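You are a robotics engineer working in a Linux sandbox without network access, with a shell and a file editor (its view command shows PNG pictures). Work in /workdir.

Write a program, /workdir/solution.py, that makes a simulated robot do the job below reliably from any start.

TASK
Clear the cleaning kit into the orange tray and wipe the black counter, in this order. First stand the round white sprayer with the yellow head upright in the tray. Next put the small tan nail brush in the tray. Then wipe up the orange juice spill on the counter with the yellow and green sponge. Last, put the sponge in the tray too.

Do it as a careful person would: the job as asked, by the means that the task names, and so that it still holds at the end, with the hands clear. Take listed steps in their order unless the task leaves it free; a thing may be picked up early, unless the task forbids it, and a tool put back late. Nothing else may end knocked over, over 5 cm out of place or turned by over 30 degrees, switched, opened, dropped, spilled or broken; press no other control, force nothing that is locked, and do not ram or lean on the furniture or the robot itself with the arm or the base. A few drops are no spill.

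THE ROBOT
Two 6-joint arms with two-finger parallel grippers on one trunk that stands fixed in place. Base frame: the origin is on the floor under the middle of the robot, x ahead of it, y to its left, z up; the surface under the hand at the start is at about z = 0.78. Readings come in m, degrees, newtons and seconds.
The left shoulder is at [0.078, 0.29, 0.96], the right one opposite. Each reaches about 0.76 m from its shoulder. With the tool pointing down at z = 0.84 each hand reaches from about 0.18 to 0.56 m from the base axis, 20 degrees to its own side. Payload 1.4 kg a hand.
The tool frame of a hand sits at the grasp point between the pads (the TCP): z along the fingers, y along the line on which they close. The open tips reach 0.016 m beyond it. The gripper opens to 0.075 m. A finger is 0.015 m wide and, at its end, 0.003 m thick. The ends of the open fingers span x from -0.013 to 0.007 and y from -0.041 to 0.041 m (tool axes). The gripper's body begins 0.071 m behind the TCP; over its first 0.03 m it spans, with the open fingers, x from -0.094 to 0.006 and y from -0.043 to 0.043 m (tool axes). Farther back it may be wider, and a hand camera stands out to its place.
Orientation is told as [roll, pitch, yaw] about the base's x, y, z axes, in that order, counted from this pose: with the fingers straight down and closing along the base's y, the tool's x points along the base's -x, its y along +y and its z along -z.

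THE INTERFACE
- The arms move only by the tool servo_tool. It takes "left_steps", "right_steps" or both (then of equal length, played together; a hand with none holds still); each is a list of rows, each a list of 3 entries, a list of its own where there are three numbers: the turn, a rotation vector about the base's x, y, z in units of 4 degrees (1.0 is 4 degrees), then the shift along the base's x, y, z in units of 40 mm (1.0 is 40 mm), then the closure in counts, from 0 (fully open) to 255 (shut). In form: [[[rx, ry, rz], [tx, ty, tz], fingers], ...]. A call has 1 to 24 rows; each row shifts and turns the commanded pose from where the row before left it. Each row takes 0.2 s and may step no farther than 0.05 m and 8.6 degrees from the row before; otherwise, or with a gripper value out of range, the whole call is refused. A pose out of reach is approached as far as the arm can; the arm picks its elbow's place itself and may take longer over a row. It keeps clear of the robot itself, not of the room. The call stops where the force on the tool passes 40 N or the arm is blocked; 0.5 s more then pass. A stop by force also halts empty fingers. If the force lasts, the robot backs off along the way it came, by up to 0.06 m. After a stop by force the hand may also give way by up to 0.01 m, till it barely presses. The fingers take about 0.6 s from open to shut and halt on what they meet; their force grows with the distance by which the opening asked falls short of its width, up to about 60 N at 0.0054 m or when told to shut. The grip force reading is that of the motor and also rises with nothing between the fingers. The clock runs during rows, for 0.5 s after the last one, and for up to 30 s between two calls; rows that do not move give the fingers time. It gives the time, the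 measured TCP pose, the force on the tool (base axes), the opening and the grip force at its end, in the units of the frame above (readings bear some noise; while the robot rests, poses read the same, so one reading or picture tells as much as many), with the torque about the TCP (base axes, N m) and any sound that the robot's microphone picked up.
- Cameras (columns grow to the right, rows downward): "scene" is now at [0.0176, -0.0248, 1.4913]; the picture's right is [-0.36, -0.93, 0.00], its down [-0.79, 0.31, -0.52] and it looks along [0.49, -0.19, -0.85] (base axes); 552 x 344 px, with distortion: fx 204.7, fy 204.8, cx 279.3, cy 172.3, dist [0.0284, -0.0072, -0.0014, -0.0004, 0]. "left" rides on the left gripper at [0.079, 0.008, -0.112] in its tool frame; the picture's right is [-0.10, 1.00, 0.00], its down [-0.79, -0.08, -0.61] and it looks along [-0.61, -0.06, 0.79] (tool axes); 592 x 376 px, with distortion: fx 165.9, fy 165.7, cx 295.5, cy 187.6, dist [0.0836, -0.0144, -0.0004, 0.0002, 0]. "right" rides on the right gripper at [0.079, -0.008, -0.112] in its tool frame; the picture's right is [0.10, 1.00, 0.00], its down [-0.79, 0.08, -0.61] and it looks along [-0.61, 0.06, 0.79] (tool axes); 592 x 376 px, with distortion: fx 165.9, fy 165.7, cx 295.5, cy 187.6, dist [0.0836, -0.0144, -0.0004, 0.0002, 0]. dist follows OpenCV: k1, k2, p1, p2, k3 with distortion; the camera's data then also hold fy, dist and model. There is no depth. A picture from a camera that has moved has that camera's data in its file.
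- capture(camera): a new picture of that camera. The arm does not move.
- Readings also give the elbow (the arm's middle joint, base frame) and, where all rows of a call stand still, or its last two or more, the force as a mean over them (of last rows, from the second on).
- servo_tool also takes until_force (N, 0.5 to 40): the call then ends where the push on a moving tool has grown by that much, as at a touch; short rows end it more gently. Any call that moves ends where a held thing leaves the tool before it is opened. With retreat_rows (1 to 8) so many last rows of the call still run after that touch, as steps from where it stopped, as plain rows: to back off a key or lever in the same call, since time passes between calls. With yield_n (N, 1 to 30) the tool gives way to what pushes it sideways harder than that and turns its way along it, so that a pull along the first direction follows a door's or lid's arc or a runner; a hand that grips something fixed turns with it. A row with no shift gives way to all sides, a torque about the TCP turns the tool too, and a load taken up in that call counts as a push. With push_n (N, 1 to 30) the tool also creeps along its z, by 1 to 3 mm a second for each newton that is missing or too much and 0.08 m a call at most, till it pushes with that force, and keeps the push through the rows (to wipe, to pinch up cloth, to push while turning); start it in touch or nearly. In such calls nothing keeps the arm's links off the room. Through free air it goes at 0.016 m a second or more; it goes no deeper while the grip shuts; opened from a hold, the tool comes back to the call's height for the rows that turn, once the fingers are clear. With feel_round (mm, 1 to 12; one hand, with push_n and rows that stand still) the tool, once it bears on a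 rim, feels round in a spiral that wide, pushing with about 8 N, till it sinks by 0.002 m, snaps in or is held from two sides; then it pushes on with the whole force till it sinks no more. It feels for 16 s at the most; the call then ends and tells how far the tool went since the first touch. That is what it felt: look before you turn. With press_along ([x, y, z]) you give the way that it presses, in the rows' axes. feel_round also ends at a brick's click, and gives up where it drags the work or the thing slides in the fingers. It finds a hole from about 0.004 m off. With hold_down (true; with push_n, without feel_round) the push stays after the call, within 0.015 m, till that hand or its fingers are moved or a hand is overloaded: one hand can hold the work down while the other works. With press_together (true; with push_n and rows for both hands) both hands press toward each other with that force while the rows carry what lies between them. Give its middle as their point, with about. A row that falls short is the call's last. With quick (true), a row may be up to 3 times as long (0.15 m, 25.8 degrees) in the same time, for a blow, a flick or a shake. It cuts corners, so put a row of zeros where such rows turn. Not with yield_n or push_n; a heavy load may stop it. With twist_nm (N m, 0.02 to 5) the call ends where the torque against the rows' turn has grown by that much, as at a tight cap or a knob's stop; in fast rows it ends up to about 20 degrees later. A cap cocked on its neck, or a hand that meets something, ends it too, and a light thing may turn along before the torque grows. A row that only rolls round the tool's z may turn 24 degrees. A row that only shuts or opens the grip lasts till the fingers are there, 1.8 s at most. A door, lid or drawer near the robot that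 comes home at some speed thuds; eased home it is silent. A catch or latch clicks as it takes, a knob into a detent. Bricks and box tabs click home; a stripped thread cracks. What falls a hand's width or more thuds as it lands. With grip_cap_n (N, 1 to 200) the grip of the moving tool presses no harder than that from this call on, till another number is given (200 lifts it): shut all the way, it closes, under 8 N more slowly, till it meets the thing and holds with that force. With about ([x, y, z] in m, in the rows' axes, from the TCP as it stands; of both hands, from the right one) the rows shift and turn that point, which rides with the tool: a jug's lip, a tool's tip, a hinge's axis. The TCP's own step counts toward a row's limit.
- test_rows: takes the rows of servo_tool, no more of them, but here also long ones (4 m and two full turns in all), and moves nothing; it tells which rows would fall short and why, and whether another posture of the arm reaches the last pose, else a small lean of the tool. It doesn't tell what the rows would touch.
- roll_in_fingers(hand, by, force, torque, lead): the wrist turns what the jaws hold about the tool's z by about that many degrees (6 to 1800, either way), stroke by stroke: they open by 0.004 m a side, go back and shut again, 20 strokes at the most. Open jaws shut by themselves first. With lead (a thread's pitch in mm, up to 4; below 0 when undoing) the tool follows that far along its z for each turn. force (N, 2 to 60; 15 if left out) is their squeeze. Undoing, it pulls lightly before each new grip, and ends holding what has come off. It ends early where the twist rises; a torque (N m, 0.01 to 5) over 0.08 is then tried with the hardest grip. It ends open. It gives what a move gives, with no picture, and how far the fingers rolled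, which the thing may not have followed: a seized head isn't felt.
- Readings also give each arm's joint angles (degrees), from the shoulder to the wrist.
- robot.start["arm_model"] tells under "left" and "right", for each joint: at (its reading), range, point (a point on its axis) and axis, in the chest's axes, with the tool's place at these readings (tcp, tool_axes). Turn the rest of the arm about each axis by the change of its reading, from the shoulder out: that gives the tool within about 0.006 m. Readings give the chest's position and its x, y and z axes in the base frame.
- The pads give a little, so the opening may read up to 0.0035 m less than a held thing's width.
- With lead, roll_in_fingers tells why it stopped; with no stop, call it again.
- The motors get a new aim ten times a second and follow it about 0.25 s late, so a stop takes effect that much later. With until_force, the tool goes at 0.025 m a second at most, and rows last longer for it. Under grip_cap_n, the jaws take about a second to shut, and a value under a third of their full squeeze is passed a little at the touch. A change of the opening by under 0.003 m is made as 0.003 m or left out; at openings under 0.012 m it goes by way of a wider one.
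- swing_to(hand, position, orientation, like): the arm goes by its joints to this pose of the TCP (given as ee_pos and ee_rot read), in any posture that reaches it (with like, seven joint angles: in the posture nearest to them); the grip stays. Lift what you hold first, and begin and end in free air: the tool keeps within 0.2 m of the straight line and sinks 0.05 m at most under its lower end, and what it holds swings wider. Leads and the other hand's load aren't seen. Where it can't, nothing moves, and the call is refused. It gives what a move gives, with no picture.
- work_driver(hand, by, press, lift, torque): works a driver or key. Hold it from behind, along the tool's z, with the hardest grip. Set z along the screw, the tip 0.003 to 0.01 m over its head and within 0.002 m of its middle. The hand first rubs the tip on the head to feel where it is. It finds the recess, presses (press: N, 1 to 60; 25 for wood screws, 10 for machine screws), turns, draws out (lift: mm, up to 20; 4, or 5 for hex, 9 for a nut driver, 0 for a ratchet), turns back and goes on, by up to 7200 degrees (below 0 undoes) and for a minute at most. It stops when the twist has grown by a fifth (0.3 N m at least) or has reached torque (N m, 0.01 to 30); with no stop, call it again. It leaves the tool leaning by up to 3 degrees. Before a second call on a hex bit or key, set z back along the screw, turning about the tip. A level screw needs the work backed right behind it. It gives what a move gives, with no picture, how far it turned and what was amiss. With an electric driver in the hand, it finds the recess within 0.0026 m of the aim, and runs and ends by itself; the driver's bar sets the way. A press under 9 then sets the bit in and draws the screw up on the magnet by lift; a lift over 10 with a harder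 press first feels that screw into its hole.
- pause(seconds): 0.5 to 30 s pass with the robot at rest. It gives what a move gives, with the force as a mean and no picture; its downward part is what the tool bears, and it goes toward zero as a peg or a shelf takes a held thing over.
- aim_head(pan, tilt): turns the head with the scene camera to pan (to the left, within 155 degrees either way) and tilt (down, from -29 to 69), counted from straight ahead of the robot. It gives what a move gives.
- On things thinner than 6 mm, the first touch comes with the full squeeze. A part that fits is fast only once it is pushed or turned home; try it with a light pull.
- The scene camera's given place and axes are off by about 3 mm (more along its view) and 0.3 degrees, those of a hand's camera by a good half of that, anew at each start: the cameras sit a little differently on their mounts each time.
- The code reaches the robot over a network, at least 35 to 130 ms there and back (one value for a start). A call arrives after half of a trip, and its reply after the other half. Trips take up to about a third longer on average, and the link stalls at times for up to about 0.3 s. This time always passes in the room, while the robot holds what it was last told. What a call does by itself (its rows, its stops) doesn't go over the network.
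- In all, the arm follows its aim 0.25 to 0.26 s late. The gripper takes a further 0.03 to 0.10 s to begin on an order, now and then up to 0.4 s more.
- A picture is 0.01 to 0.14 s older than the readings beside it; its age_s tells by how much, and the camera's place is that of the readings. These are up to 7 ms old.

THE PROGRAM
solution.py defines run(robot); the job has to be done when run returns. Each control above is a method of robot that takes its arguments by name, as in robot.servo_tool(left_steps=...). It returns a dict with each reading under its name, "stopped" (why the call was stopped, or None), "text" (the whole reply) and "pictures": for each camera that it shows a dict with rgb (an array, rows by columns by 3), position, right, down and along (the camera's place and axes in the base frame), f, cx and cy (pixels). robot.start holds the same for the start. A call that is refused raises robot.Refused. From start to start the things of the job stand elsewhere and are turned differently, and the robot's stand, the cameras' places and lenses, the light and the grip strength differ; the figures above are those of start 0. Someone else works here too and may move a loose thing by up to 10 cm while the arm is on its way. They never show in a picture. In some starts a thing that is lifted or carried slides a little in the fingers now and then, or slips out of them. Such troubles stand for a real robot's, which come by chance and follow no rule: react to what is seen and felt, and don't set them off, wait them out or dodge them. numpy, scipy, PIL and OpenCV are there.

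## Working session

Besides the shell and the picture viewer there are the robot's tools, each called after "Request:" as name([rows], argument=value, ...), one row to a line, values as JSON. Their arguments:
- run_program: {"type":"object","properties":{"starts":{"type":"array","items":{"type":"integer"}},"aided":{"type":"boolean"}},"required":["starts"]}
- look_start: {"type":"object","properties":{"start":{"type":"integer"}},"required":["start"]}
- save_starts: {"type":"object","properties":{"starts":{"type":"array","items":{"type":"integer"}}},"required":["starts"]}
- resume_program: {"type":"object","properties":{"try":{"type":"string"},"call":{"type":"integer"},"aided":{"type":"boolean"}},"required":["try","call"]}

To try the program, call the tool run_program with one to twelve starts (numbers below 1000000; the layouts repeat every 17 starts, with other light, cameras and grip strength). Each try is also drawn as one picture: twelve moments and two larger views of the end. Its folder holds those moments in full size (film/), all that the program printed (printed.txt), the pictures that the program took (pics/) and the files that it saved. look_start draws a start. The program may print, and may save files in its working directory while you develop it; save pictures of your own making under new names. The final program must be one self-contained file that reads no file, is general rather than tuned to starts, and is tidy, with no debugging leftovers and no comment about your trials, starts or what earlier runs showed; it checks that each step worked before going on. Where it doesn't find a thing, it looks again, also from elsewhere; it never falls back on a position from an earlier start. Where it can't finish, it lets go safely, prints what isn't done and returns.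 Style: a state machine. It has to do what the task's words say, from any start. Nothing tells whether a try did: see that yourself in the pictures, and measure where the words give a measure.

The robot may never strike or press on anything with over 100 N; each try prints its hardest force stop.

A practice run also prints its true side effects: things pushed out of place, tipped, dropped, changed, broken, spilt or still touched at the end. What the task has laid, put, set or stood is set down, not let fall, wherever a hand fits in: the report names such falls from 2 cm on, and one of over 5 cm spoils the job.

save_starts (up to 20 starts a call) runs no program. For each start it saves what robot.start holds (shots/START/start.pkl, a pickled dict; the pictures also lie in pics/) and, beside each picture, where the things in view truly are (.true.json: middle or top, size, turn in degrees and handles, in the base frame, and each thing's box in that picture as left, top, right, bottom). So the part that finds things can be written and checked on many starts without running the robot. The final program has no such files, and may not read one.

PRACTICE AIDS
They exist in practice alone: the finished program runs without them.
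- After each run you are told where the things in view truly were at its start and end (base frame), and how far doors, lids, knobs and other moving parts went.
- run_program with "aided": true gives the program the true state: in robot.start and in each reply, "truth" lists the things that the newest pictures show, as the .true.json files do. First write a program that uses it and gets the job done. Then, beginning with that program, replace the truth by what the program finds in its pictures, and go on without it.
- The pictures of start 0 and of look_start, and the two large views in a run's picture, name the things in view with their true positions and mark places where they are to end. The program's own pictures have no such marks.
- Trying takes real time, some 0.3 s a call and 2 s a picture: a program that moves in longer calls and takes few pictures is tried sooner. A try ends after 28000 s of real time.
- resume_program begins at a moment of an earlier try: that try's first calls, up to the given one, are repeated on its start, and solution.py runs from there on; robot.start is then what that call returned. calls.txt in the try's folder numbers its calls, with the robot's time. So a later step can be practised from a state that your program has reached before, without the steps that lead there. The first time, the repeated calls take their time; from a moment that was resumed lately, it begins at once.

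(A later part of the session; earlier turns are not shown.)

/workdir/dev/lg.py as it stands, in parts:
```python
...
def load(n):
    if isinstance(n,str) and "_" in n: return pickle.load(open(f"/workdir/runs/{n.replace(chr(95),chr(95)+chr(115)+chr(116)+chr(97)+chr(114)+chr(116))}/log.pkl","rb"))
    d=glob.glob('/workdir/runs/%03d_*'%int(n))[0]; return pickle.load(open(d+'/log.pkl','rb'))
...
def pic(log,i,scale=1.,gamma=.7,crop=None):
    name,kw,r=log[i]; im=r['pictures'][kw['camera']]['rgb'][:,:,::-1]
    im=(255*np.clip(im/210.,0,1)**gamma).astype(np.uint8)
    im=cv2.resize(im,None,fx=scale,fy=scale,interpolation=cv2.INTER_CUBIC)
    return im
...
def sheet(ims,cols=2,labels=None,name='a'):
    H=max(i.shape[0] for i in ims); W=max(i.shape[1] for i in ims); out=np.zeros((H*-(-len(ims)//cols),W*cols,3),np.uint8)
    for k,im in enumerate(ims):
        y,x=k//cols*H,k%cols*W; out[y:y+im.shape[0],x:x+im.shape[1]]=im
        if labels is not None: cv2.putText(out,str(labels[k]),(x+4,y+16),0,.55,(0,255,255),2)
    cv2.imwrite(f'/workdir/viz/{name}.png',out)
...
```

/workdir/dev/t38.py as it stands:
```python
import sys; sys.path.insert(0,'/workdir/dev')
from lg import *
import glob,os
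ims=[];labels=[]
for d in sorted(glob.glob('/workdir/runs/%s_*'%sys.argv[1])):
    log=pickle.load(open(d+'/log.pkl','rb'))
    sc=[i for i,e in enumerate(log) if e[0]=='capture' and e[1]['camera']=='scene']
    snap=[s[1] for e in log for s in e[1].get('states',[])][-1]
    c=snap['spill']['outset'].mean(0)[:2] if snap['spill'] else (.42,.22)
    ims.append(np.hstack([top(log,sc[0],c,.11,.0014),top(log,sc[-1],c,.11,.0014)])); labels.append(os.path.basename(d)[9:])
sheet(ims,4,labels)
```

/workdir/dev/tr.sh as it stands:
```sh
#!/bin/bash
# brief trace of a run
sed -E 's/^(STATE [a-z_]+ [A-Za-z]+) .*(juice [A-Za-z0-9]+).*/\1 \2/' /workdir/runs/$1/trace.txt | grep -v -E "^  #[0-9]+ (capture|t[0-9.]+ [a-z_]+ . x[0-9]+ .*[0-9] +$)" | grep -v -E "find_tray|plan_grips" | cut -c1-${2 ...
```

View /workdir/viz/a.png

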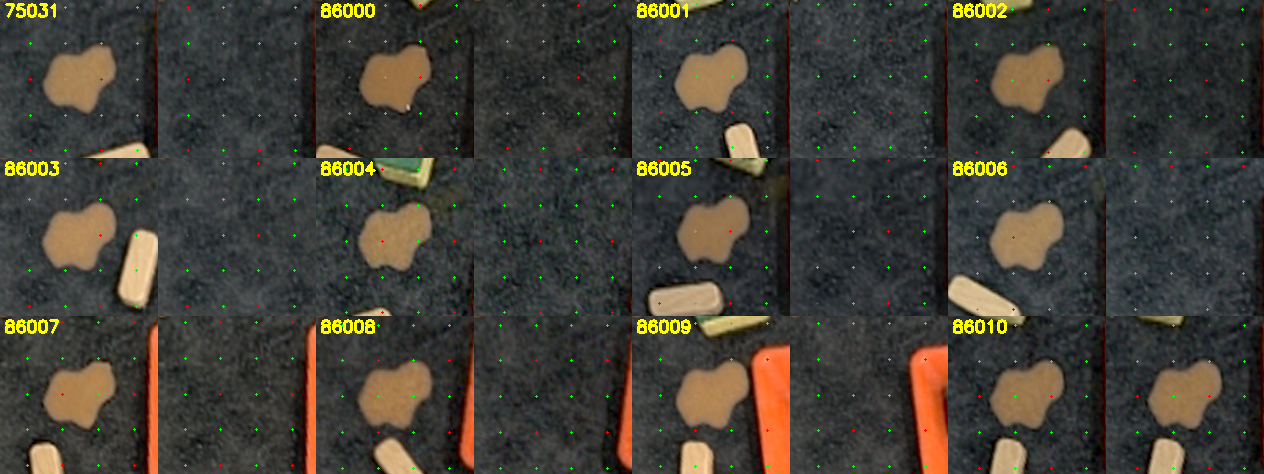

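Request:
run_program(starts=[86010,86027,86044,86011,86012,86013,86014,86015,86016,86017,86018,86019])

```text
start 86010: the program ran to its end; ended at 196 s after 138 calls; force stops 0; side effects: none; picture: runs/037_start86010/film.png
truly, at the start (base frame, m): water sprayer middle [0.36, -0.27, 0.851], turned -90.0 degrees; tray top [0.37, -0.03, 0.784], turned -90.0 degrees; nail brush middle [0.277, 0.25, 0.797], turned 168.0 degrees; sponge middle [0.548, 0.256, 0.796]; red trigger middle [0.36, -0.231, 0.924], turned to -0.0 degrees (shut 0.0, open 20.0); yellow spray head middle [0.36, -0.254, 0.88], turned -90.0 degrees; orange tray middle [0.37, -0.03, 0.809], turned -90.0 degrees; empty soap carton middle [0.556, 0.384, 0.797], turned -104.0 degrees; checked cloth middle [0.578, -0.184, 0.792], its own corners [[0.625, -0.123, 0.781], [0.501, -0.095, 0.781], [0.506, -0.281, 0.781], [0.618, -0.243, 0.781]], 52% lying open; top counter drawer middle [0.454, 0.365, 0.63], slid to 0.0 (shut 0.0, open 0.42); red-striped cloth middle [0.615, 0.015, 0.781], its own corners [[0.504, 0.104, 0.782], [0.515, -0.089, 0.782], [0.725, -0.07, 0.781], [0.712, 0.12, 0.782]], 97% lying open; laundry capsule middle [0.541, 0.533, 0.794], turned 4.0 degrees; bathroom cleaner trigger middle [0.743, 0.204, 1.005], turned to -0.0 degrees (shut 0.0, open 20.0)
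truly, at the end (base frame, m): water sprayer middle [0.404, -0.093, 0.855], turned -149.0 degrees; tray top [0.37, -0.03, 0.784], turned -90.0 degrees; nail brush middle [0.316, 0.007, 0.801], turned 91.0 degrees; sponge middle [0.411, 0.026, 0.8]; laundry capsule middle [0.541, 0.533, 0.794], turned 4.0 degrees; laundry capsule middle [0.539, 0.576, 0.794], turned -2.0 degrees; empty soap carton middle [0.556, 0.384, 0.797], turned -104.0 degrees; yellow spray head middle [0.418, -0.085, 0.884], turned -149.0 degrees; capsule box middle [0.57, 0.555, 0.8], turned -90.0 degrees; laundry capsule middle [0.601, 0.534, 0.794], turned -4.0 degrees; red trigger middle [0.437, -0.073, 0.928], turned to -0.0 degrees (shut 0.0, open 20.0); laundry capsule middle [0.6, 0.577, 0.794], turned 3.0 degrees
truly, parts that move: red trigger turns from 0 (shut) to 20 (open) degrees: -0 at the start, -0 to -0 on the way, -0 at the end; top counter drawer slides from 0 (shut) to 420 (open) mm: 0 at the start, 0 to 0 on the way, 0 at the end; bathroom cleaner trigger turns from 0 (shut) to 20 (open) degrees: -0 at the start, -0 to -0 on the way, -0 at the end; middle counter drawer slides from 0 (shut) to 420 (open) mm: 0 at the start, 0 to 0 on the way, 0 at the end; left cupboard door turns from 0 (shut) to 100 (open) degrees: 0 at the start, 0 to 0 on the way, 0 at the end
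Setback in grasp: the sprayer has slid in the fingers
Setback in set_aside: stopped in row 4 (right hand): the held thing left the tool; the commanded pose is now the measured one
Done: the counter is wiped and the kit is in the tray.

start 86027: the program ran to its end; ended at 169 s after 119 calls; force stops 0; side effects: none; picture: runs/037_start86027/film.png
truly, at the start (base frame, m): water sprayer middle [0.36, -0.27, 0.851], turned -90.0 degrees; tray top [0.37, -0.03, 0.784], turned -90.0 degrees; nail brush middle [0.277, 0.25, 0.797], turned 168.0 degrees; sponge middle [0.548, 0.256, 0.796]; red trigger middle [0.36, -0.231, 0.924], turned to -0.0 degrees (shut 0.0, open 20.0); yellow spray head middle [0.36, -0.254, 0.88], turned -90.0 degrees; orange tray middle [0.37, -0.03, 0.809], turned -90.0 degrees; checked cloth middle [0.578, -0.184, 0.792], its own corners [[0.625, -0.123, 0.781], [0.501, -0.095, 0.781], [0.506, -0.281, 0.781], [0.618, -0.243, 0.781]], 52% lying open; red-striped cloth middle [0.615, 0.015, 0.781], its own corners [[0.504, 0.104, 0.782], [0.515, -0.089, 0.782], [0.725, -0.07, 0.781], [0.712, 0.12, 0.782]], 97% lying open; empty soap carton middle [0.556, 0.384, 0.797], turned -104.0 degrees
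truly, at the end (base frame, m): water sprayer middle [0.406, -0.093, 0.855], turned -149.0 degrees; tray top [0.37, -0.03, 0.784], turned -90.0 degrees; nail brush middle [0.322, -0.009, 0.801], turned 90.0 degrees; sponge middle [0.397, 0.013, 0.8]; laundry capsule middle [0.541, 0.533, 0.794], turned 4.0 degrees; empty soap carton middle [0.556, 0.384, 0.797], turned -104.0 degrees; laundry capsule middle [0.539, 0.576, 0.794], turned -2.0 degrees; capsule box middle [0.57, 0.555, 0.8], turned -90.0 degrees; yellow spray head middle [0.419, -0.084, 0.884], turned -149.0 degrees; laundry capsule middle [0.601, 0.534, 0.794], turned -4.0 degrees; laundry capsule middle [0.6, 0.577, 0.794], turned 3.0 degrees; red trigger middle [0.439, -0.073, 0.928], turned to -0.0 degrees (shut 0.0, open 20.0)
truly, parts that move: red trigger turns from 0 (shut) to 20 (open) degrees: -0 at the start, -0 to -0 on the way, -0 at the end; bathroom cleaner trigger turns from 0 (shut) to 20 (open) degrees: -0 at the start, -0 to -0 on the way, -0 at the end; top counter drawer slides from 0 (shut) to 420 (open) mm: 0 at the start, 0 to 0 on the way, 0 at the end; middle counter drawer slides from 0 (shut) to 420 (open) mm: 0 at the start, 0 to 0 on the way, 0 at the end; left cupboard door turns from 0 (shut) to 100 (open) degrees: 0 at the start, 0 to 0 on the way, 0 at the end
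Done: the counter is wiped and the kit is in the tray.

start 86044: the program ran to its end; ended at 207 s after 147 calls; force stops 0; side effects: none; picture: runs/037_start86044/film.png
truly, at the start (base frame, m): water sprayer middle [0.36, -0.27, 0.851], turned -90.0 degrees; tray top [0.37, -0.03, 0.784], turned -90.0 degrees; nail brush middle [0.277, 0.25, 0.797], turned 168.0 degrees; sponge middle [0.548, 0.256, 0.796]; red trigger middle [0.36, -0.231, 0.924], turned to -0.0 degrees (shut 0.0, open 20.0); yellow spray head middle [0.36, -0.254, 0.88], turned -90.0 degrees; orange tray middle [0.37, -0.03, 0.809], turned -90.0 degrees; checked cloth middle [0.578, -0.184, 0.792], its own corners [[0.625, -0.123, 0.781], [0.501, -0.095, 0.781], [0.506, -0.281, 0.781], [0.618, -0.243, 0.781]], 52% lying open; red-striped cloth middle [0.615, 0.015, 0.781], its own corners [[0.504, 0.104, 0.782], [0.515, -0.089, 0.782], [0.725, -0.07, 0.781], [0.712, 0.12, 0.782]], 97% lying open
truly, at the end (base frame, m): water sprayer middle [0.404, -0.097, 0.855], turned -147.0 degrees; tray top [0.37, -0.03, 0.784], turned -90.0 degrees; nail brush middle [0.326, 0.015, 0.801], turned 90.0 degrees; sponge middle [0.401, 0.016, 0.8]; laundry capsule middle [0.541, 0.533, 0.794], turned 4.0 degrees; laundry capsule middle [0.539, 0.576, 0.794], turned -2.0 degrees; empty soap carton middle [0.556, 0.384, 0.797], turned -104.0 degrees; capsule box middle [0.57, 0.555, 0.8], turned -90.0 degrees; yellow spray head middle [0.417, -0.088, 0.884], turned -147.0 degrees; laundry capsule middle [0.601, 0.534, 0.794], turned -4.0 degrees; laundry capsule middle [0.6, 0.577, 0.794], turned 3.0 degrees
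truly, parts that move: red trigger turns from 0 (shut) to 20 (open) degrees: -0 at the start, -0 to -0 on the way, -0 at the end; bathroom cleaner trigger turns from 0 (shut) to 20 (open) degrees: -0 at the start, -0 to -0 on the way, -0 at the end; top counter drawer slides from 0 (shut) to 420 (open) mm: 0 at the start, 0 to 0 on the way, 0 at the end; middle counter drawer slides from 0 (shut) to 420 (open) mm: 0 at the start, 0 to 0 on the way, 0 at the end; left cupboard door turns from 0 (shut) to 100 (open) degrees: 0 at the start, 0 to 0 on the way, 0 at the end
Setback in grasp: the sprayer has slid in the fingers
Done: the counter is wiped and the kit is in the tray.

start 86011: the program ran to its end; ended at 191 s after 124 calls; force stops 0; side effects: none; picture: runs/037_start86011/film.png
truly, at the start (base frame, m): water sprayer middle [0.36, -0.27, 0.851], turned -90.0 degrees; tray top [0.359, 0.0, 0.784], turned -84.0 degrees; nail brush middle [0.296, 0.286, 0.797], turned -122.0 degrees; sponge middle [0.595, 0.177, 0.796]; yellow spray head middle [0.36, -0.254, 0.88], turned -90.0 degrees; red trigger middle [0.36, -0.231, 0.924], turned to -0.0 degrees (shut 0.0, open 20.0); orange tray middle [0.359, 0.0, 0.809], turned -84.0 degrees; empty soap carton middle [0.556, 0.384, 0.797], turned -104.0 degrees; checked cloth middle [0.578, -0.184, 0.792], its own corners [[0.625, -0.123, 0.781], [0.501, -0.095, 0.781], [0.506, -0.281, 0.781], [0.618, -0.243, 0.781]], 52% lying open
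truly, at the end (base frame, m): water sprayer middle [0.397, -0.06, 0.855], turned -143.0 degrees; tray top [0.359, 0.0, 0.784], turned -84.0 degrees; nail brush middle [0.401, 0.053, 0.801], turned 95.0 degrees; sponge middle [0.333, 0.033, 0.8]; laundry capsule middle [0.541, 0.533, 0.794], turned 4.0 degrees; empty soap carton middle [0.556, 0.384, 0.797], turned -104.0 degrees; laundry capsule middle [0.539, 0.576, 0.794], turned -2.0 degrees; capsule box middle [0.57, 0.555, 0.8], turned -90.0 degrees; laundry capsule middle [0.601, 0.534, 0.794], turned -4.0 degrees; laundry capsule middle [0.6, 0.577, 0.794], turned 3.0 degrees; yellow spray head middle [0.41, -0.05, 0.884], turned -143.0 degrees
truly, parts that move: red trigger turns from 0 (shut) to 20 (open) degrees: -0 at the start, -0 to -0 on the way, -0 at the end; bathroom cleaner trigger turns from 0 (shut) to 20 (open) degrees: -0 at the start, -0 to -0 on the way, -0 at the end; top counter drawer slides from 0 (shut) to 420 (open) mm: 0 at the start, 0 to 0 on the way, 0 at the end; middle counter drawer slides from 0 (shut) to 420 (open) mm: 0 at the start, 0 to 0 on the way, 0 at the end; left cupboard door turns from 0 (shut) to 100 (open) degrees: 0 at the start, 0 to 0 on the way, 0 at the end
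Done: the counter is wiped and the kit is in the tray.

start 86012: the program ran to its end; ended at 203 s after 139 calls; force stops 0; side effects: none; picture: runs/037_start86012/film.png
truly, at the start (base frame, m): water sprayer middle [0.36, -0.22, 0.851], turned -90.0 degrees; tray top [0.367, 0.055, 0.784], turned -89.0 degrees; nail brush middle [0.291, 0.315, 0.797], turned 119.0 degrees; sponge middle [0.566, 0.27, 0.796]; red trigger middle [0.36, -0.181, 0.924], turned to -0.0 degrees (shut 0.0, open 20.0); yellow spray head middle [0.36, -0.204, 0.88], turned -90.0 degrees; orange tray middle [0.367, 0.055, 0.809], turned -89.0 degrees; empty soap carton middle [0.556, 0.434, 0.797], turned -104.0 degrees; checked cloth middle [0.578, -0.134, 0.792], its own corners [[0.625, -0.073, 0.781], [0.501, -0.045, 0.781], [0.506, -0.231, 0.781], [0.618, -0.193, 0.781]], 52% lying open; red-striped cloth middle [0.615, 0.065, 0.781], its own corners [[0.504, 0.154, 0.782], [0.515, -0.039, 0.782], [0.725, -0.02, 0.781], [0.712, 0.17, 0.782]], 97% lying open; top counter drawer middle [0.454, 0.415, 0.63], slid to 0.0 (shut 0.0, open 0.42); laundry capsule middle [0.541, 0.583, 0.794], turned 4.0 degrees
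truly, at the end (base frame, m): water sprayer middle [0.402, -0.01, 0.855], turned -133.0 degrees; tray top [0.367, 0.055, 0.784], turned -89.0 degrees; nail brush middle [0.417, 0.101, 0.801], turned 92.0 degrees; sponge middle [0.344, 0.093, 0.8]; empty soap carton middle [0.556, 0.434, 0.797], turned -104.0 degrees; laundry capsule middle [0.541, 0.583, 0.794], turned 4.0 degrees; laundry capsule middle [0.539, 0.626, 0.794], turned -2.0 degrees; capsule box middle [0.57, 0.605, 0.8], turned -90.0 degrees; laundry capsule middle [0.601, 0.584, 0.794], turned -4.0 degrees; top counter drawer middle [0.454, 0.415, 0.63], slid to 0.0 (shut 0.0, open 0.42); laundry capsule middle [0.6, 0.627, 0.794], turned 3.0 degrees
truly, parts that move: red trigger turns from 0 (shut) to 20 (open) degrees: -0 at the start, -0 to -0 on the way, -0 at the end; top counter drawer slides from 0 (shut) to 420 (open) mm: 0 at the start, 0 to 0 on the way, 0 at the end; bathroom cleaner trigger turns from 0 (shut) to 20 (open) degrees: -0 at the start, -0 to -0 on the way, -0 at the end; middle counter drawer slides from 0 (shut) to 420 (open) mm: 0 at the start, 0 to 0 on the way, 0 at the end; left cupboard door turns from 0 (shut) to 100 (open) degrees: 0 at the start, 0 to 0 on the way, 0 at the end
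Setback in grasp: stopped in row 4 (left hand): the held thing left the tool; the commanded pose is now the measured one
Done: the counter is wiped and the kit is in the tray.

start 86013: the program ran to its end; ended at 200 s after 144 calls; force stops 0; side effects: none; picture: runs/037_start86013/film.png
truly, at the start (base frame, m): water sprayer middle [0.46, -0.27, 0.851], turned -90.0 degrees; tray top [0.47, -0.03, 0.784], turned -90.0 degrees; nail brush middle [0.365, 0.174, 0.797], turned 106.0 degrees; sponge middle [0.707, 0.194, 0.796]; yellow spray head middle [0.46, -0.254, 0.88], turned -90.0 degrees; red trigger middle [0.46, -0.231, 0.924], turned to -0.0 degrees (shut 0.0, open 20.0); orange tray middle [0.47, -0.03, 0.809], turned -90.0 degrees
truly, at the end (base frame, m): water sprayer middle [0.502, -0.096, 0.855], turned -145.0 degrees; tray top [0.47, -0.03, 0.784], turned -90.0 degrees; nail brush middle [0.423, -0.013, 0.801], turned 90.0 degrees; sponge middle [0.498, 0.012, 0.8]
truly, parts that move: red trigger turns from 0 (shut) to 20 (open) degrees: -0 at the start, -0 to -0 on the way, -0 at the end; bathroom cleaner trigger turns from 0 (shut) to 20 (open) degrees: -0 at the start, -0 to -0 on the way, -0 at the end; top counter drawer slides from 0 (shut) to 420 (open) mm: 0 at the start, 0 to 0 on the way, 0 at the end; left cupboard door turns from 0 (shut) to 100 (open) degrees: 0 at the start, 0 to 0 on the way, 0 at the end
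Done: the counter is wiped and the kit is in the tray.

start 86014: the program ran to its end; ended at 177 s after 119 calls; force stops 0; side effects: none; picture: runs/037_start86014/film.png
truly, at the start (base frame, m): water sprayer middle [0.41, -0.27, 0.851], turned -90.0 degrees; tray top [0.42, -0.03, 0.784], turned -90.0 degrees; nail brush middle [0.329, 0.246, 0.797], turned -170.0 degrees; sponge middle [0.564, 0.175, 0.796]; yellow spray head middle [0.41, -0.254, 0.88], turned -90.0 degrees; red trigger middle [0.41, -0.231, 0.924], turned to -0.0 degrees (shut 0.0, open 20.0); orange tray middle [0.42, -0.03, 0.809], turned -90.0 degrees; empty soap carton middle [0.606, 0.384, 0.797], turned -104.0 degrees; top counter drawer middle [0.504, 0.365, 0.63], slid to 0.0 (shut 0.0, open 0.42)
truly, at the end (base frame, m): water sprayer middle [0.451, -0.097, 0.855], turned -149.0 degrees; tray top [0.42, -0.03, 0.784], turned -90.0 degrees; nail brush middle [0.46, 0.014, 0.801], turned 90.0 degrees; sponge middle [0.385, 0.011, 0.8]; laundry capsule middle [0.591, 0.533, 0.794], turned 4.0 degrees; yellow spray head middle [0.465, -0.088, 0.884], turned -149.0 degrees; laundry capsule middle [0.589, 0.576, 0.794], turned -2.0 degrees; empty soap carton middle [0.606, 0.384, 0.797], turned -104.0 degrees
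truly, parts that move: red trigger turns from 0 (shut) to 20 (open) degrees: -0 at the start, -0 to -0 on the way, -0 at the end; top counter drawer slides from 0 (shut) to 420 (open) mm: 0 at the start, 0 to 0 on the way, 0 at the end; bathroom cleaner trigger turns from 0 (shut) to 20 (open) degrees: -0 at the start, -0 to -0 on the way, -0 at the end; middle counter drawer slides from 0 (shut) to 420 (open) mm: 0 at the start, 0 to 0 on the way, 0 at the end; left cupboard door turns from 0 (shut) to 100 (open) degrees: 0 at the start, 0 to 0 on the way, 0 at the end
Done: the counter is wiped and the kit is in the tray.

start 86015: the program ran to its end; ended at 175 s after 118 calls; force stops 0; side effects: none; picture: runs/037_start86015/film.png
truly, at the start (base frame, m): water sprayer middle [0.41, -0.27, 0.851], turned -90.0 degrees; tray top [0.42, -0.03, 0.784], turned -90.0 degrees; nail brush middle [0.314, 0.182, 0.797], turned 68.0 degrees; sponge middle [0.585, 0.18, 0.796]; red trigger middle [0.41, -0.231, 0.924], turned to -0.0 degrees (shut 0.0, open 20.0); yellow spray head middle [0.41, -0.254, 0.88], turned -90.0 degrees; orange tray middle [0.42, -0.03, 0.809], turned -90.0 degrees; checked cloth middle [0.628, -0.184, 0.792], its own corners [[0.675, -0.123, 0.781], [0.551, -0.095, 0.781], [0.556, -0.281, 0.781], [0.668, -0.243, 0.781]], 52% lying open
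truly, at the end (base frame, m): water sprayer middle [0.457, -0.09, 0.855], turned -148.0 degrees; tray top [0.42, -0.03, 0.784], turned -90.0 degrees; nail brush middle [0.466, 0.02, 0.801], turned 90.0 degrees; sponge middle [0.396, 0.013, 0.8]; laundry capsule middle [0.591, 0.533, 0.794], turned 4.0 degrees; laundry capsule middle [0.589, 0.576, 0.794], turned -2.0 degrees; empty soap carton middle [0.606, 0.384, 0.797], turned -104.0 degrees; yellow spray head middle [0.471, -0.082, 0.884], turned -148.0 degrees; capsule box middle [0.62, 0.555, 0.8], turned -90.0 degrees
truly, parts that move: red trigger turns from 0 (shut) to 20 (open) degrees: -0 at the start, -0 to -0 on the way, -0 at the end; bathroom cleaner trigger turns from 0 (shut) to 20 (open) degrees: -0 at the start, -0 to -0 on the way, -0 at the end; top counter drawer slides from 0 (shut) to 420 (open) mm: 0 at the start, 0 to 0 on the way, 0 at the end; left cupboard door turns from 0 (shut) to 100 (open) degrees: 0 at the start, 0 to 0 on the way, 0 at the end
Done: the counter is wiped and the kit is in the tray.

start 86016: the program ran to its end; ended at 172 s after 122 calls; force stops 0; side effects: none; picture: runs/037_start86016/film.png
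truly, at the start (base frame, m): water sprayer middle [0.46, -0.22, 0.851], turned -90.0 degrees; tray top [0.47, 0.02, 0.784], turned -90.0 degrees; nail brush middle [0.379, 0.229, 0.797], turned 27.0 degrees; sponge middle [0.619, 0.278, 0.796]; yellow spray head middle [0.46, -0.204, 0.88], turned -90.0 degrees; red trigger middle [0.46, -0.181, 0.924], turned to -0.0 degrees (shut 0.0, open 20.0); orange tray middle [0.47, 0.02, 0.809], turned -90.0 degrees
truly, at the end (base frame, m): water sprayer middle [0.504, -0.044, 0.855], turned -149.0 degrees; tray top [0.47, 0.02, 0.784], turned -90.0 degrees; nail brush middle [0.518, 0.066, 0.801], turned -90.0 degrees; sponge middle [0.447, 0.057, 0.8]
truly, parts that move: red trigger turns from 0 (shut) to 20 (open) degrees: -0 at the start, -0 to -0 on the way, -0 at the end; bathroom cleaner trigger turns from 0 (shut) to 20 (open) degrees: -0 at the start, -0 to -0 on the way, -0 at the end; top counter drawer slides from 0 (shut) to 420 (open) mm: 0 at the start, 0 to 0 on the way, 0 at the end; left cupboard door turns from 0 (shut) to 100 (open) degrees: 0 at the start, 0 to 0 on the way, 0 at the end
Done: the counter is wiped and the kit is in the tray.

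start 86017: the program ran to its end; ended at 192 s after 123 calls; force stops 0; side effects: none; picture: runs/037_start86017/film.png
truly, at the start (base frame, m): water sprayer middle [0.36, -0.27, 0.851], turned -90.0 degrees; tray top [0.349, -0.038, 0.784], turned -95.0 degrees; nail brush middle [0.265, 0.282, 0.797], turned -112.0 degrees; sponge middle [0.553, 0.2, 0.796]; red trigger middle [0.36, -0.231, 0.924], turned to -0.0 degrees (shut 0.0, open 20.0); orange tray middle [0.349, -0.038, 0.809], turned -95.0 degrees; yellow spray head middle [0.36, -0.254, 0.88], turned -90.0 degrees; checked cloth middle [0.578, -0.184, 0.792], its own corners [[0.625, -0.123, 0.781], [0.501, -0.095, 0.781], [0.506, -0.281, 0.781], [0.618, -0.243, 0.781]], 52% lying open; empty soap carton middle [0.556, 0.384, 0.797], turned -104.0 degrees; red-striped cloth middle [0.615, 0.015, 0.781], its own corners [[0.504, 0.104, 0.782], [0.516, -0.089, 0.782], [0.725, -0.07, 0.781], [0.712, 0.12, 0.782]], 97% lying open; top counter drawer middle [0.454, 0.365, 0.63], slid to 0.0 (shut 0.0, open 0.42)
truly, at the end (base frame, m): water sprayer middle [0.377, -0.109, 0.855], turned -138.0 degrees; tray top [0.349, -0.038, 0.784], turned -95.0 degrees; nail brush middle [0.395, 0.015, 0.801], turned 86.0 degrees; sponge middle [0.32, 0.008, 0.8]; laundry capsule middle [0.541, 0.533, 0.794], turned 4.0 degrees; laundry capsule middle [0.539, 0.576, 0.794], turned -2.0 degrees; empty soap carton middle [0.556, 0.384, 0.797], turned -104.0 degrees; yellow spray head middle [0.389, -0.098, 0.884], turned -138.0 degrees; capsule box middle [0.57, 0.555, 0.8], turned -90.0 degrees; red trigger middle [0.406, -0.082, 0.928], turned to -0.0 degrees (shut 0.0, open 20.0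); laundry capsule middle [0.601, 0.534, 0.794], turned -4.0 degrees; laundry capsule middle [0.6, 0.577, 0.794], turned 3.0 degrees
truly, parts that move: red trigger turns from 0 (shut) to 20 (open) degrees: -0 at the start, -0 to -0 on the way, -0 at the end; top counter drawer slides from 0 (shut) to 420 (open) mm: 0 at the start, 0 to 0 on the way, 0 at the end; bathroom cleaner trigger turns from 0 (shut) to 20 (open) degrees: -0 at the start, -0 to -0 on the way, -0 at the end; middle counter drawer slides from 0 (shut) to 420 (open) mm: 0 at the start, 0 to 0 on the way, 0 at the end; left cupboard door turns from 0 (shut) to 100 (open) degrees: 0 at the start, 0 to 0 on the way, 0 at the end
Done: the counter is wiped and the kit is in the tray.

start 86018: the program ran to its end; ended at 164 s after 119 calls; force stops 0; side effects: none; picture: runs/037_start86018/film.png
truly, at the start (base frame, m): water sprayer middle [0.41, -0.27, 0.851], turned -90.0 degrees; tray top [0.42, -0.03, 0.784], turned -90.0 degrees; nail brush middle [0.323, 0.173, 0.797], turned -165.0 degrees; sponge middle [0.597, 0.253, 0.796]; yellow spray head middle [0.41, -0.254, 0.88], turned -90.0 degrees; red trigger middle [0.41, -0.231, 0.924], turned to -0.0 degrees (shut 0.0, open 20.0); orange tray middle [0.42, -0.03, 0.809], turned -90.0 degrees; empty soap carton middle [0.606, 0.384, 0.797], turned -104.0 degrees; red-striped cloth middle [0.665, 0.015, 0.781], its own corners [[0.554, 0.104, 0.782], [0.566, -0.089, 0.782], [0.775, -0.07, 0.781], [0.762, 0.12, 0.782]], 97% lying open
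truly, at the end (base frame, m): water sprayer middle [0.453, -0.095, 0.855], turned -149.0 degrees; tray top [0.42, -0.03, 0.784], turned -90.0 degrees; nail brush middle [0.47, 0.016, 0.801], turned 90.0 degrees; sponge middle [0.398, 0.01, 0.8]; laundry capsule middle [0.591, 0.533, 0.794], turned 4.0 degrees; yellow spray head middle [0.467, -0.087, 0.884], turned -149.0 degrees; laundry capsule middle [0.589, 0.576, 0.794], turned -2.0 degrees; empty soap carton middle [0.606, 0.384, 0.797], turned -104.0 degrees
truly, parts that move: red trigger turns from 0 (shut) to 20 (open) degrees: -0 at the start, -0 to -0 on the way, -0 at the end; bathroom cleaner trigger turns from 0 (shut) to 20 (open) degrees: -0 at the start, -0 to -0 on the way, -0 at the end; top counter drawer slides from 0 (shut) to 420 (open) mm: 0 at the start, 0 to 0 on the way, 0 at the end; left cupboard door turns from 0 (shut) to 100 (open) degrees: 0 at the start, 0 to 0 on the way, 0 at the end
Done: the counter is wiped and the kit is in the tray.

start 86019: the program ran to its end; ended at 173 s after 121 calls; force stops 0; side effects: none; picture: runs/037_start86019/film.png
truly, at the start (base frame, m): water sprayer middle [0.46, -0.27, 0.851], turned -90.0 degrees; tray top [0.47, -0.03, 0.784], turned -90.0 degrees; nail brush middle [0.37, 0.178, 0.797], turned 138.0 degrees; sponge middle [0.642, 0.262, 0.796]; red trigger middle [0.46, -0.231, 0.924], turned to -0.0 degrees (shut 0.0, open 20.0); yellow spray head middle [0.46, -0.254, 0.88], turned -90.0 degrees; orange tray middle [0.47, -0.03, 0.809], turned -90.0 degrees; checked cloth middle [0.678, -0.184, 0.792], its own corners [[0.725, -0.123, 0.781], [0.601, -0.095, 0.781], [0.606, -0.281, 0.781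], [0.718, -0.243, 0.781]], 52% lying open
truly, at the end (base frame, m): water sprayer middle [0.502, -0.094, 0.855], turned -150.0 degrees; tray top [0.47, -0.03, 0.784], turned -90.0 degrees; nail brush middle [0.427, -0.019, 0.801], turned 90.0 degrees; sponge middle [0.502, 0.011, 0.8]
truly, parts that move: red trigger turns from 0 (shut) to 20 (open) degrees: -0 at the start, -0 to -0 on the way, -0 at the end; bathroom cleaner trigger turns from 0 (shut) to 20 (open) degrees: -0 at the start, -0 to -0 on the way, -0 at the end; top counter drawer slides from 0 (shut) to 420 (open) mm: 0 at the start, 0 to 0 on the way, 0 at the end; left cupboard door turns from 0 (shut) to 100 (open) degrees: 0 at the start, 0 to 0 on the way, 0 at the end
Done: the counter is wiped and the kit is in the tray.
```

```bash
cd /workdir; python3 dev/t40.py 037; python3 dev/t38.py 037; grep -c "out of reach" runs/037*/trace.txt | tr '\n' ' '; bash dev/tr.sh 037_start86010 170 | sed -n 14,36p;  bash dev/tr.sh 037_start86012 170 | grep -B4 -A14 SETBACK
```

```text
037_start86010 Spr   5   0 y -3 | Bru  -1  -3 y  0 | Spo  17  12 y -1 1/14 1/2 0/1 0/1 0/1 wipes 1 aside 1 nudge 0 cling 0 left 3
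037_start86011 Spr   3   0 y  0 | Bru   5   0 y -1 | Spo   3  -9 y -2 1/2 1/1 0/0 0/0 wipes 1 aside 0 nudge 0 cling 0 left 0
037_start86012 Spr   4  -2 y -1 | Bru   9  -8 y  0 | Spo   4  -5 y -1 0/2 0/0 2/5 1/2 wipes 1 aside 0 nudge 0 cling 0 left 3
037_start86013 Spr   5  -3 y  0 | Bru   2  -3 y  0 | Spo  -2  -6 y  2 0/2 0/1 1/2 0/0 wipes 1 aside 1 nudge 0 cling 0 left 0
037_start86014 Spr   3  -3 y -6 | Bru  -2  -1 y -2 | Spo  -4  -7 y  0 1/3 0/1 1/3 0/0 wipes 1 aside 0 nudge 0 cling 0 left 0
037_start86015 Spr   9   3 y  1 | Bru   5  -5 y -2 | Spo   2  -4 y -2 0/3 1/3 0/2 0/0 wipes 1 aside 0 nudge 0 cling 0 left 0
037_start86016 Spr   6   0 y -4 | Bru   6  -4 y -2 | Spo   3  -7 y  3 1/2 0/1 0/0 0/0 wipes 1 aside 0 nudge 0 cling 0 left 2
037_start86017 Spr   3  -6 y -1 | Bru  -1   1 y  0 | Spo  -2  -4 y  0 1/3 1/2 0/1 0/0 wipes 1 aside 0 nudge 0 cling 0 left 0
037_start86018 Spr   5  -1 y  1 | Bru   6  -4 y -1 | Spo   3  -4 y -2 0/2 0/1 0/1 0/0 wipes 1 aside 0 nudge 0 cling 0 left 2
037_start86019 Spr   3  -1 y -5 | Bru   6  -5 y  0 | Spo   4  -8 y  0 0/1 0/1 0/1 0/0 wipes 1 aside 0 nudge 0 cling 0 left 2
037_start86027 Spr   4   1 y  1 | Bru   5  -4 y  0 | Spo   3  -6 y  2 1/2 0/0 1/1 0/1 wipes 1 aside 0 nudge 0 cling 0 left 2
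037_start86044 Spr   5  -6 y -1 | Bru   5  -5 y  0 | Spo   4  -8 y  1 1/22 1/2 0/0 1/2 0/1 0/0 0/1 wipes 1 aside 1 nudge 0 cling 0 left 2
runs/037_start86010/trace.txt:0 runs/037_start86011/trace.txt:0 runs/037_start86012/trace.txt:0 runs/037_start86013/trace.txt:0 runs/037_start86014/trace.txt:0 runs/037_start86015/trace.txt:0 runs/037_start86016/trace.txt:0 runs/037_start86017/trace.txt:0 runs/037_start86018/trace.txt:0 runs/037_start86019/trace.txt:0 runs/037_start86027/trace.txt:0 runs/037_start86044/trace.txt:0   #23 t36.0 servo r x1  [0.3595, -0.2867, 0.9642] [-6.2, -31.0, 93.0] [5.5, -1.0, 2.4] 0.0599 0.0   err 0.5 0.4 0.5
  #24 t36.8 servo r x1  [0.3599, -0.2792, 0.9635] [-6.0, -31.2, 93.0] [4.5, -1.7, 1.9] 0.0599 0.1   err -0.6 -0.1 -0.3
  #25 t37.6 servo r x1  [0.3607, -0.2731, 0.9611] [-6.0, -31.3, 93.1] [3.2, -1.8, 1.5] 0.0599 0.1   err 0.3 -1.0 -0.3
  #28 t41.2 servo r x4  [0.3573, -0.2728, 0.983] [-5.2, -31.5, 92.5] [-0.5, -0.2, -5.0] 0.0152 52.2   err 1.4 2.6 3.0
    find_held (array([-0.0102, -0.812 , -0.2536]), array([ 0.0008, -0.0017,  0.0142]))
SETBACK the sprayer has slid in the fingers
STATE recover Sprayer juice 468
STATE set_aside Sprayer juice 468
    plan_counter_spot (0.360 -0.270 0.780 y75 t0)
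  #30 t43.6 servo r x4  [0.3621, -0.2735, 1.0068] [-6.1, -33.2, 78.4] [1.4, -0.1, -0.6] 0.0 40.5 stopped in row 4 (right hand): the held thing left the tool; the commande
SETBACK stopped in row 4 (right hand): the held thing left the tool; the commanded pose is now the measured one
STATE recover Sprayer juice 468
  #32 t47.0 servo r x6  [0.3467, -0.3337, 1.0218] [-5.9, -32.1, 78.2] [-2.9, 3.6, -3.4] 0.05 0.0   err 1.3 0.8 0.6
STATE survey Sprayer juice 468
STATE choose Sprayer juice 471
STATE reach Sprayer juice 471
    look_closely Sprayer(0.360 -0.269 0.779 y76 t0)
STATE grasp Sprayer juice 471
  #40 t62.8 servo r x3  [0.3452, -0.3323, 0.977] [-6.4, -31.5, 78.8] [3.2, 1.1, 4.0] 0.0599 0.0   err 1.0 0.4 0.3
    look_closely Sprayer(0.360 -0.270 0.780 y76 t0)
  #42 t64.2 servo r x3  [0.3508, -0.3068, 0.9718] [-6.0, -32.0, 79.2] [-1.2, -0.4, -1.3] 0.0599 0.0   err 0.1 1.3 -1.1
    look_closely Sprayer(0.361 -0.269 0.780 y75 t0)
  #44 t65.1 servo r x1  [0.354, -0.2985, 0.9693] [-5.9, -32.4, 78.2] [2.1, -1.8, 1.5] 0.0599 0.0   err -0.2 -0.2 -0.4
  #55 t75.2 servo l x1  [0.2855, 0.324, 0.8215] [-0.2, -21.1, -61.6] [-0.6, 1.4, 2.0] 0.062 0.1   err -1.0 -0.5 0.4
  #56 t76.0 servo l x1  [0.2865, 0.3228, 0.8133] [-0.1, -21.1, -61.5] [-0.2, 1.1, 2.1] 0.062 0.0   err 0.4 -0.1 0.7
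  #57 t76.7 servo l x1  [0.2885, 0.3193, 0.8072] [-0.2, -21.2, -61.5] [0.1, 1.3, 1.6] 0.062 0.1   err -1.3 0.1 -0.0
  #60 t80.3 servo l x4  [0.2909, 0.3211, 0.8354] [0.5, -21.1, -61.5] [-0.1, -0.6, 0.7] 0.0 44.1 stopped in row 4 (left hand): the held thing left the tool; the commanded 
SETBACK stopped in row 4 (left hand): the held thing left the tool; the commanded pose is now the measured one
STATE recover Brush juice 712
  #62 t83.7 servo l x6  [0.277, 0.3427, 0.9011] [0.3, -20.7, -61.4] [-0.8, -4.0, -2.8] 0.048 0.1   err 1.7 -1.6 -0.6
STATE survey Brush juice 712
STATE choose Brush juice 717
STATE reach Brush juice 717
    look_closely Brush(0.278 0.319 0.780 y116 t0)
STATE grasp Brush juice 717
  #70 t99.0 servo l x3  [0.2772, 0.3277, 0.8411] [-0.8, -21.0, -62.7] [0.0, -0.7, 1.8] 0.062 0.0   err -0.1 -0.7 1.9
    look_closely Brush(0.277 0.319 0.780 y116 t0)
  #72 t100.0 servo l x1  [0.2766, 0.3261, 0.8353] [-0.6, -21.1, -62.9] [0.4, 1.6, 0.9] 0.062 0.1   err -0.3 -1.2 1.0
  #73 t100.8 servo l x1  [0.279, 0.3251, 0.8297] [0.0, -21.3, -63.2] [-0.6, 1.4, 1.3] 0.062 0.1   err -0.2 0.5 -0.9
  #74 t101.6 servo l x1  [0.2794, 0.3208, 0.8214] [-0.4, -20.8, -63.3] [0.2, 0.9, 2.1] 0.062 0.0   err -1.1 -0.9 0.4
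  #75 t102.3 servo l x1  [0.2818, 0.3199, 0.8143] [0.0, -21.2, -63.4] [0.1, 1.3, 2.9] 0.062 0.1   err -0.4 0.8 -0.2
  #76 t103.1 servo l x1  [0.2807, 0.3181, 0.8062] [-0.1, -21.2, -63.0] [-0.6, 1.1, 1.9] 0.062 0.0   err 1.3 -0.9 -0.0
```

View /workdir/viz/a.png

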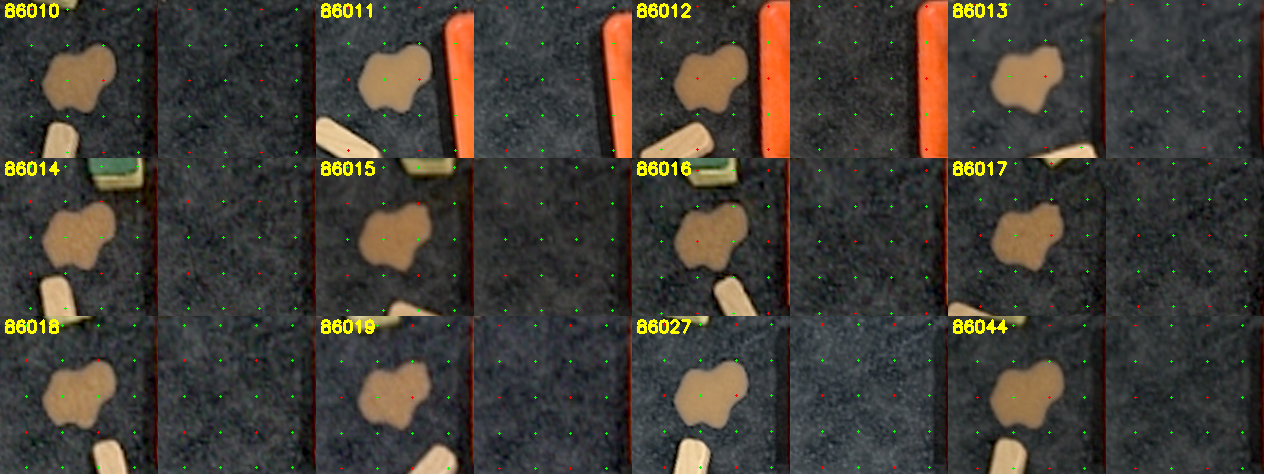

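```bash
cd /workdir; bash dev/tr.sh 037_start86010 190 | tail -22; python3 - <<'EOF'
import sys; sys.path.insert(0,'/workdir/dev')
from lg import *
log=load('037_86010'); ids=[i for i,e in enumerate(log) if e[0]=='capture'][-6:]
sheet([pic(log,i,.75) for i in ids],3,ids)
EOF
```

```text
    look_closely Sponge(0.548 0.253 0.780 y167 t0)
  #104 t143.6 servo l x1  [0.5263, 0.2595, 0.8361] [0.1, -15.2, -10.7] [-7.0, 1.2, -0.9] 0.0751 0.0   err 2.0 -0.9 1.7
  #105 t144.3 servo l x1  [0.5315, 0.2599, 0.8319] [0.0, -15.9, -11.1] [-1.6, 0.6, 0.0] 0.0751 0.1   err -1.4 0.8 -0.7
  #106 t145.1 servo l x1  [0.5337, 0.2591, 0.8225] [0.2, -15.4, -10.8] [-6.6, 0.7, -0.6] 0.0751 0.1   err -0.4 0.4 1.2
  #107 t145.9 servo l x1  [0.5364, 0.2586, 0.8178] [0.2, -16.0, -11.1] [3.7, -1.1, 1.9] 0.0751 0.1   err -1.4 0.6 -1.5
  #108 t146.7 servo l x1  [0.5361, 0.2572, 0.8082] [0.0, -15.5, -11.1] [-4.5, 0.9, 0.5] 0.0751 0.1   err 1.8 -0.9 -0.2
  #111 t150.1 servo l x4  [0.5362, 0.2567, 0.8291] [0.0, -15.2, -11.0] [4.2, 0.4, -1.5] 0.0418 4.6   err 3.2 -0.6 4.1
STATE wipe Sponge juice 469
    plan_strokes [['(0.363 0.303 0.780 y-150 t0)', '(0.438 0.173 0.780 y-150 t0)'], ['(0.458 0.277 0.780 y120 t0)', '(0.328 0.202 0.780 y120 t0)']]
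STATE inspect Sponge juice 469
STATE stow Sponge juice 0
    plan_spot (0.399 0.019 0.784 y105 t0)
  #127 t183.2 servo l x7  [0.3943, 0.035, 0.8389] [-2.3, -15.6, -72.3] [2.2, 0.0, 1.5] 0.0418 4.8   err -0.2 -0.7 -0.6
  #129 t184.2 servo l x2  [0.3949, 0.0331, 0.8261] [-2.0, -16.0, -72.7] [0.4, 0.0, 2.2] 0.0418 4.4   err -2.2 -0.6 -0.2
  #131 t185.9 servo l x5  [0.3964, 0.0337, 0.814] [-1.7, -16.4, -72.6] [-0.5, -0.1, 4.0] 0.0422 5.9   err -3.8 1.1 -5.0
  #134 t190.9 servo l x6  [0.3886, 0.0525, 0.8628] [-1.9, -16.1, -73.1] [0.3, -1.4, -2.3] 0.0751 0.0   err 2.3 -2.1 3.3
    sponge_lies_flat True
  #136 t192.0 servo l x2  [0.3892, 0.055, 0.8795] [-1.8, -16.5, -72.3] [2.7, -2.9, -1.4] 0.0751 0.1   err -1.4 -0.7 0.7
STATE survey Sponge juice 0
STATE choose Sponge juice 0
STATE finish Sponge juice 0
cpu 12.886828317
```

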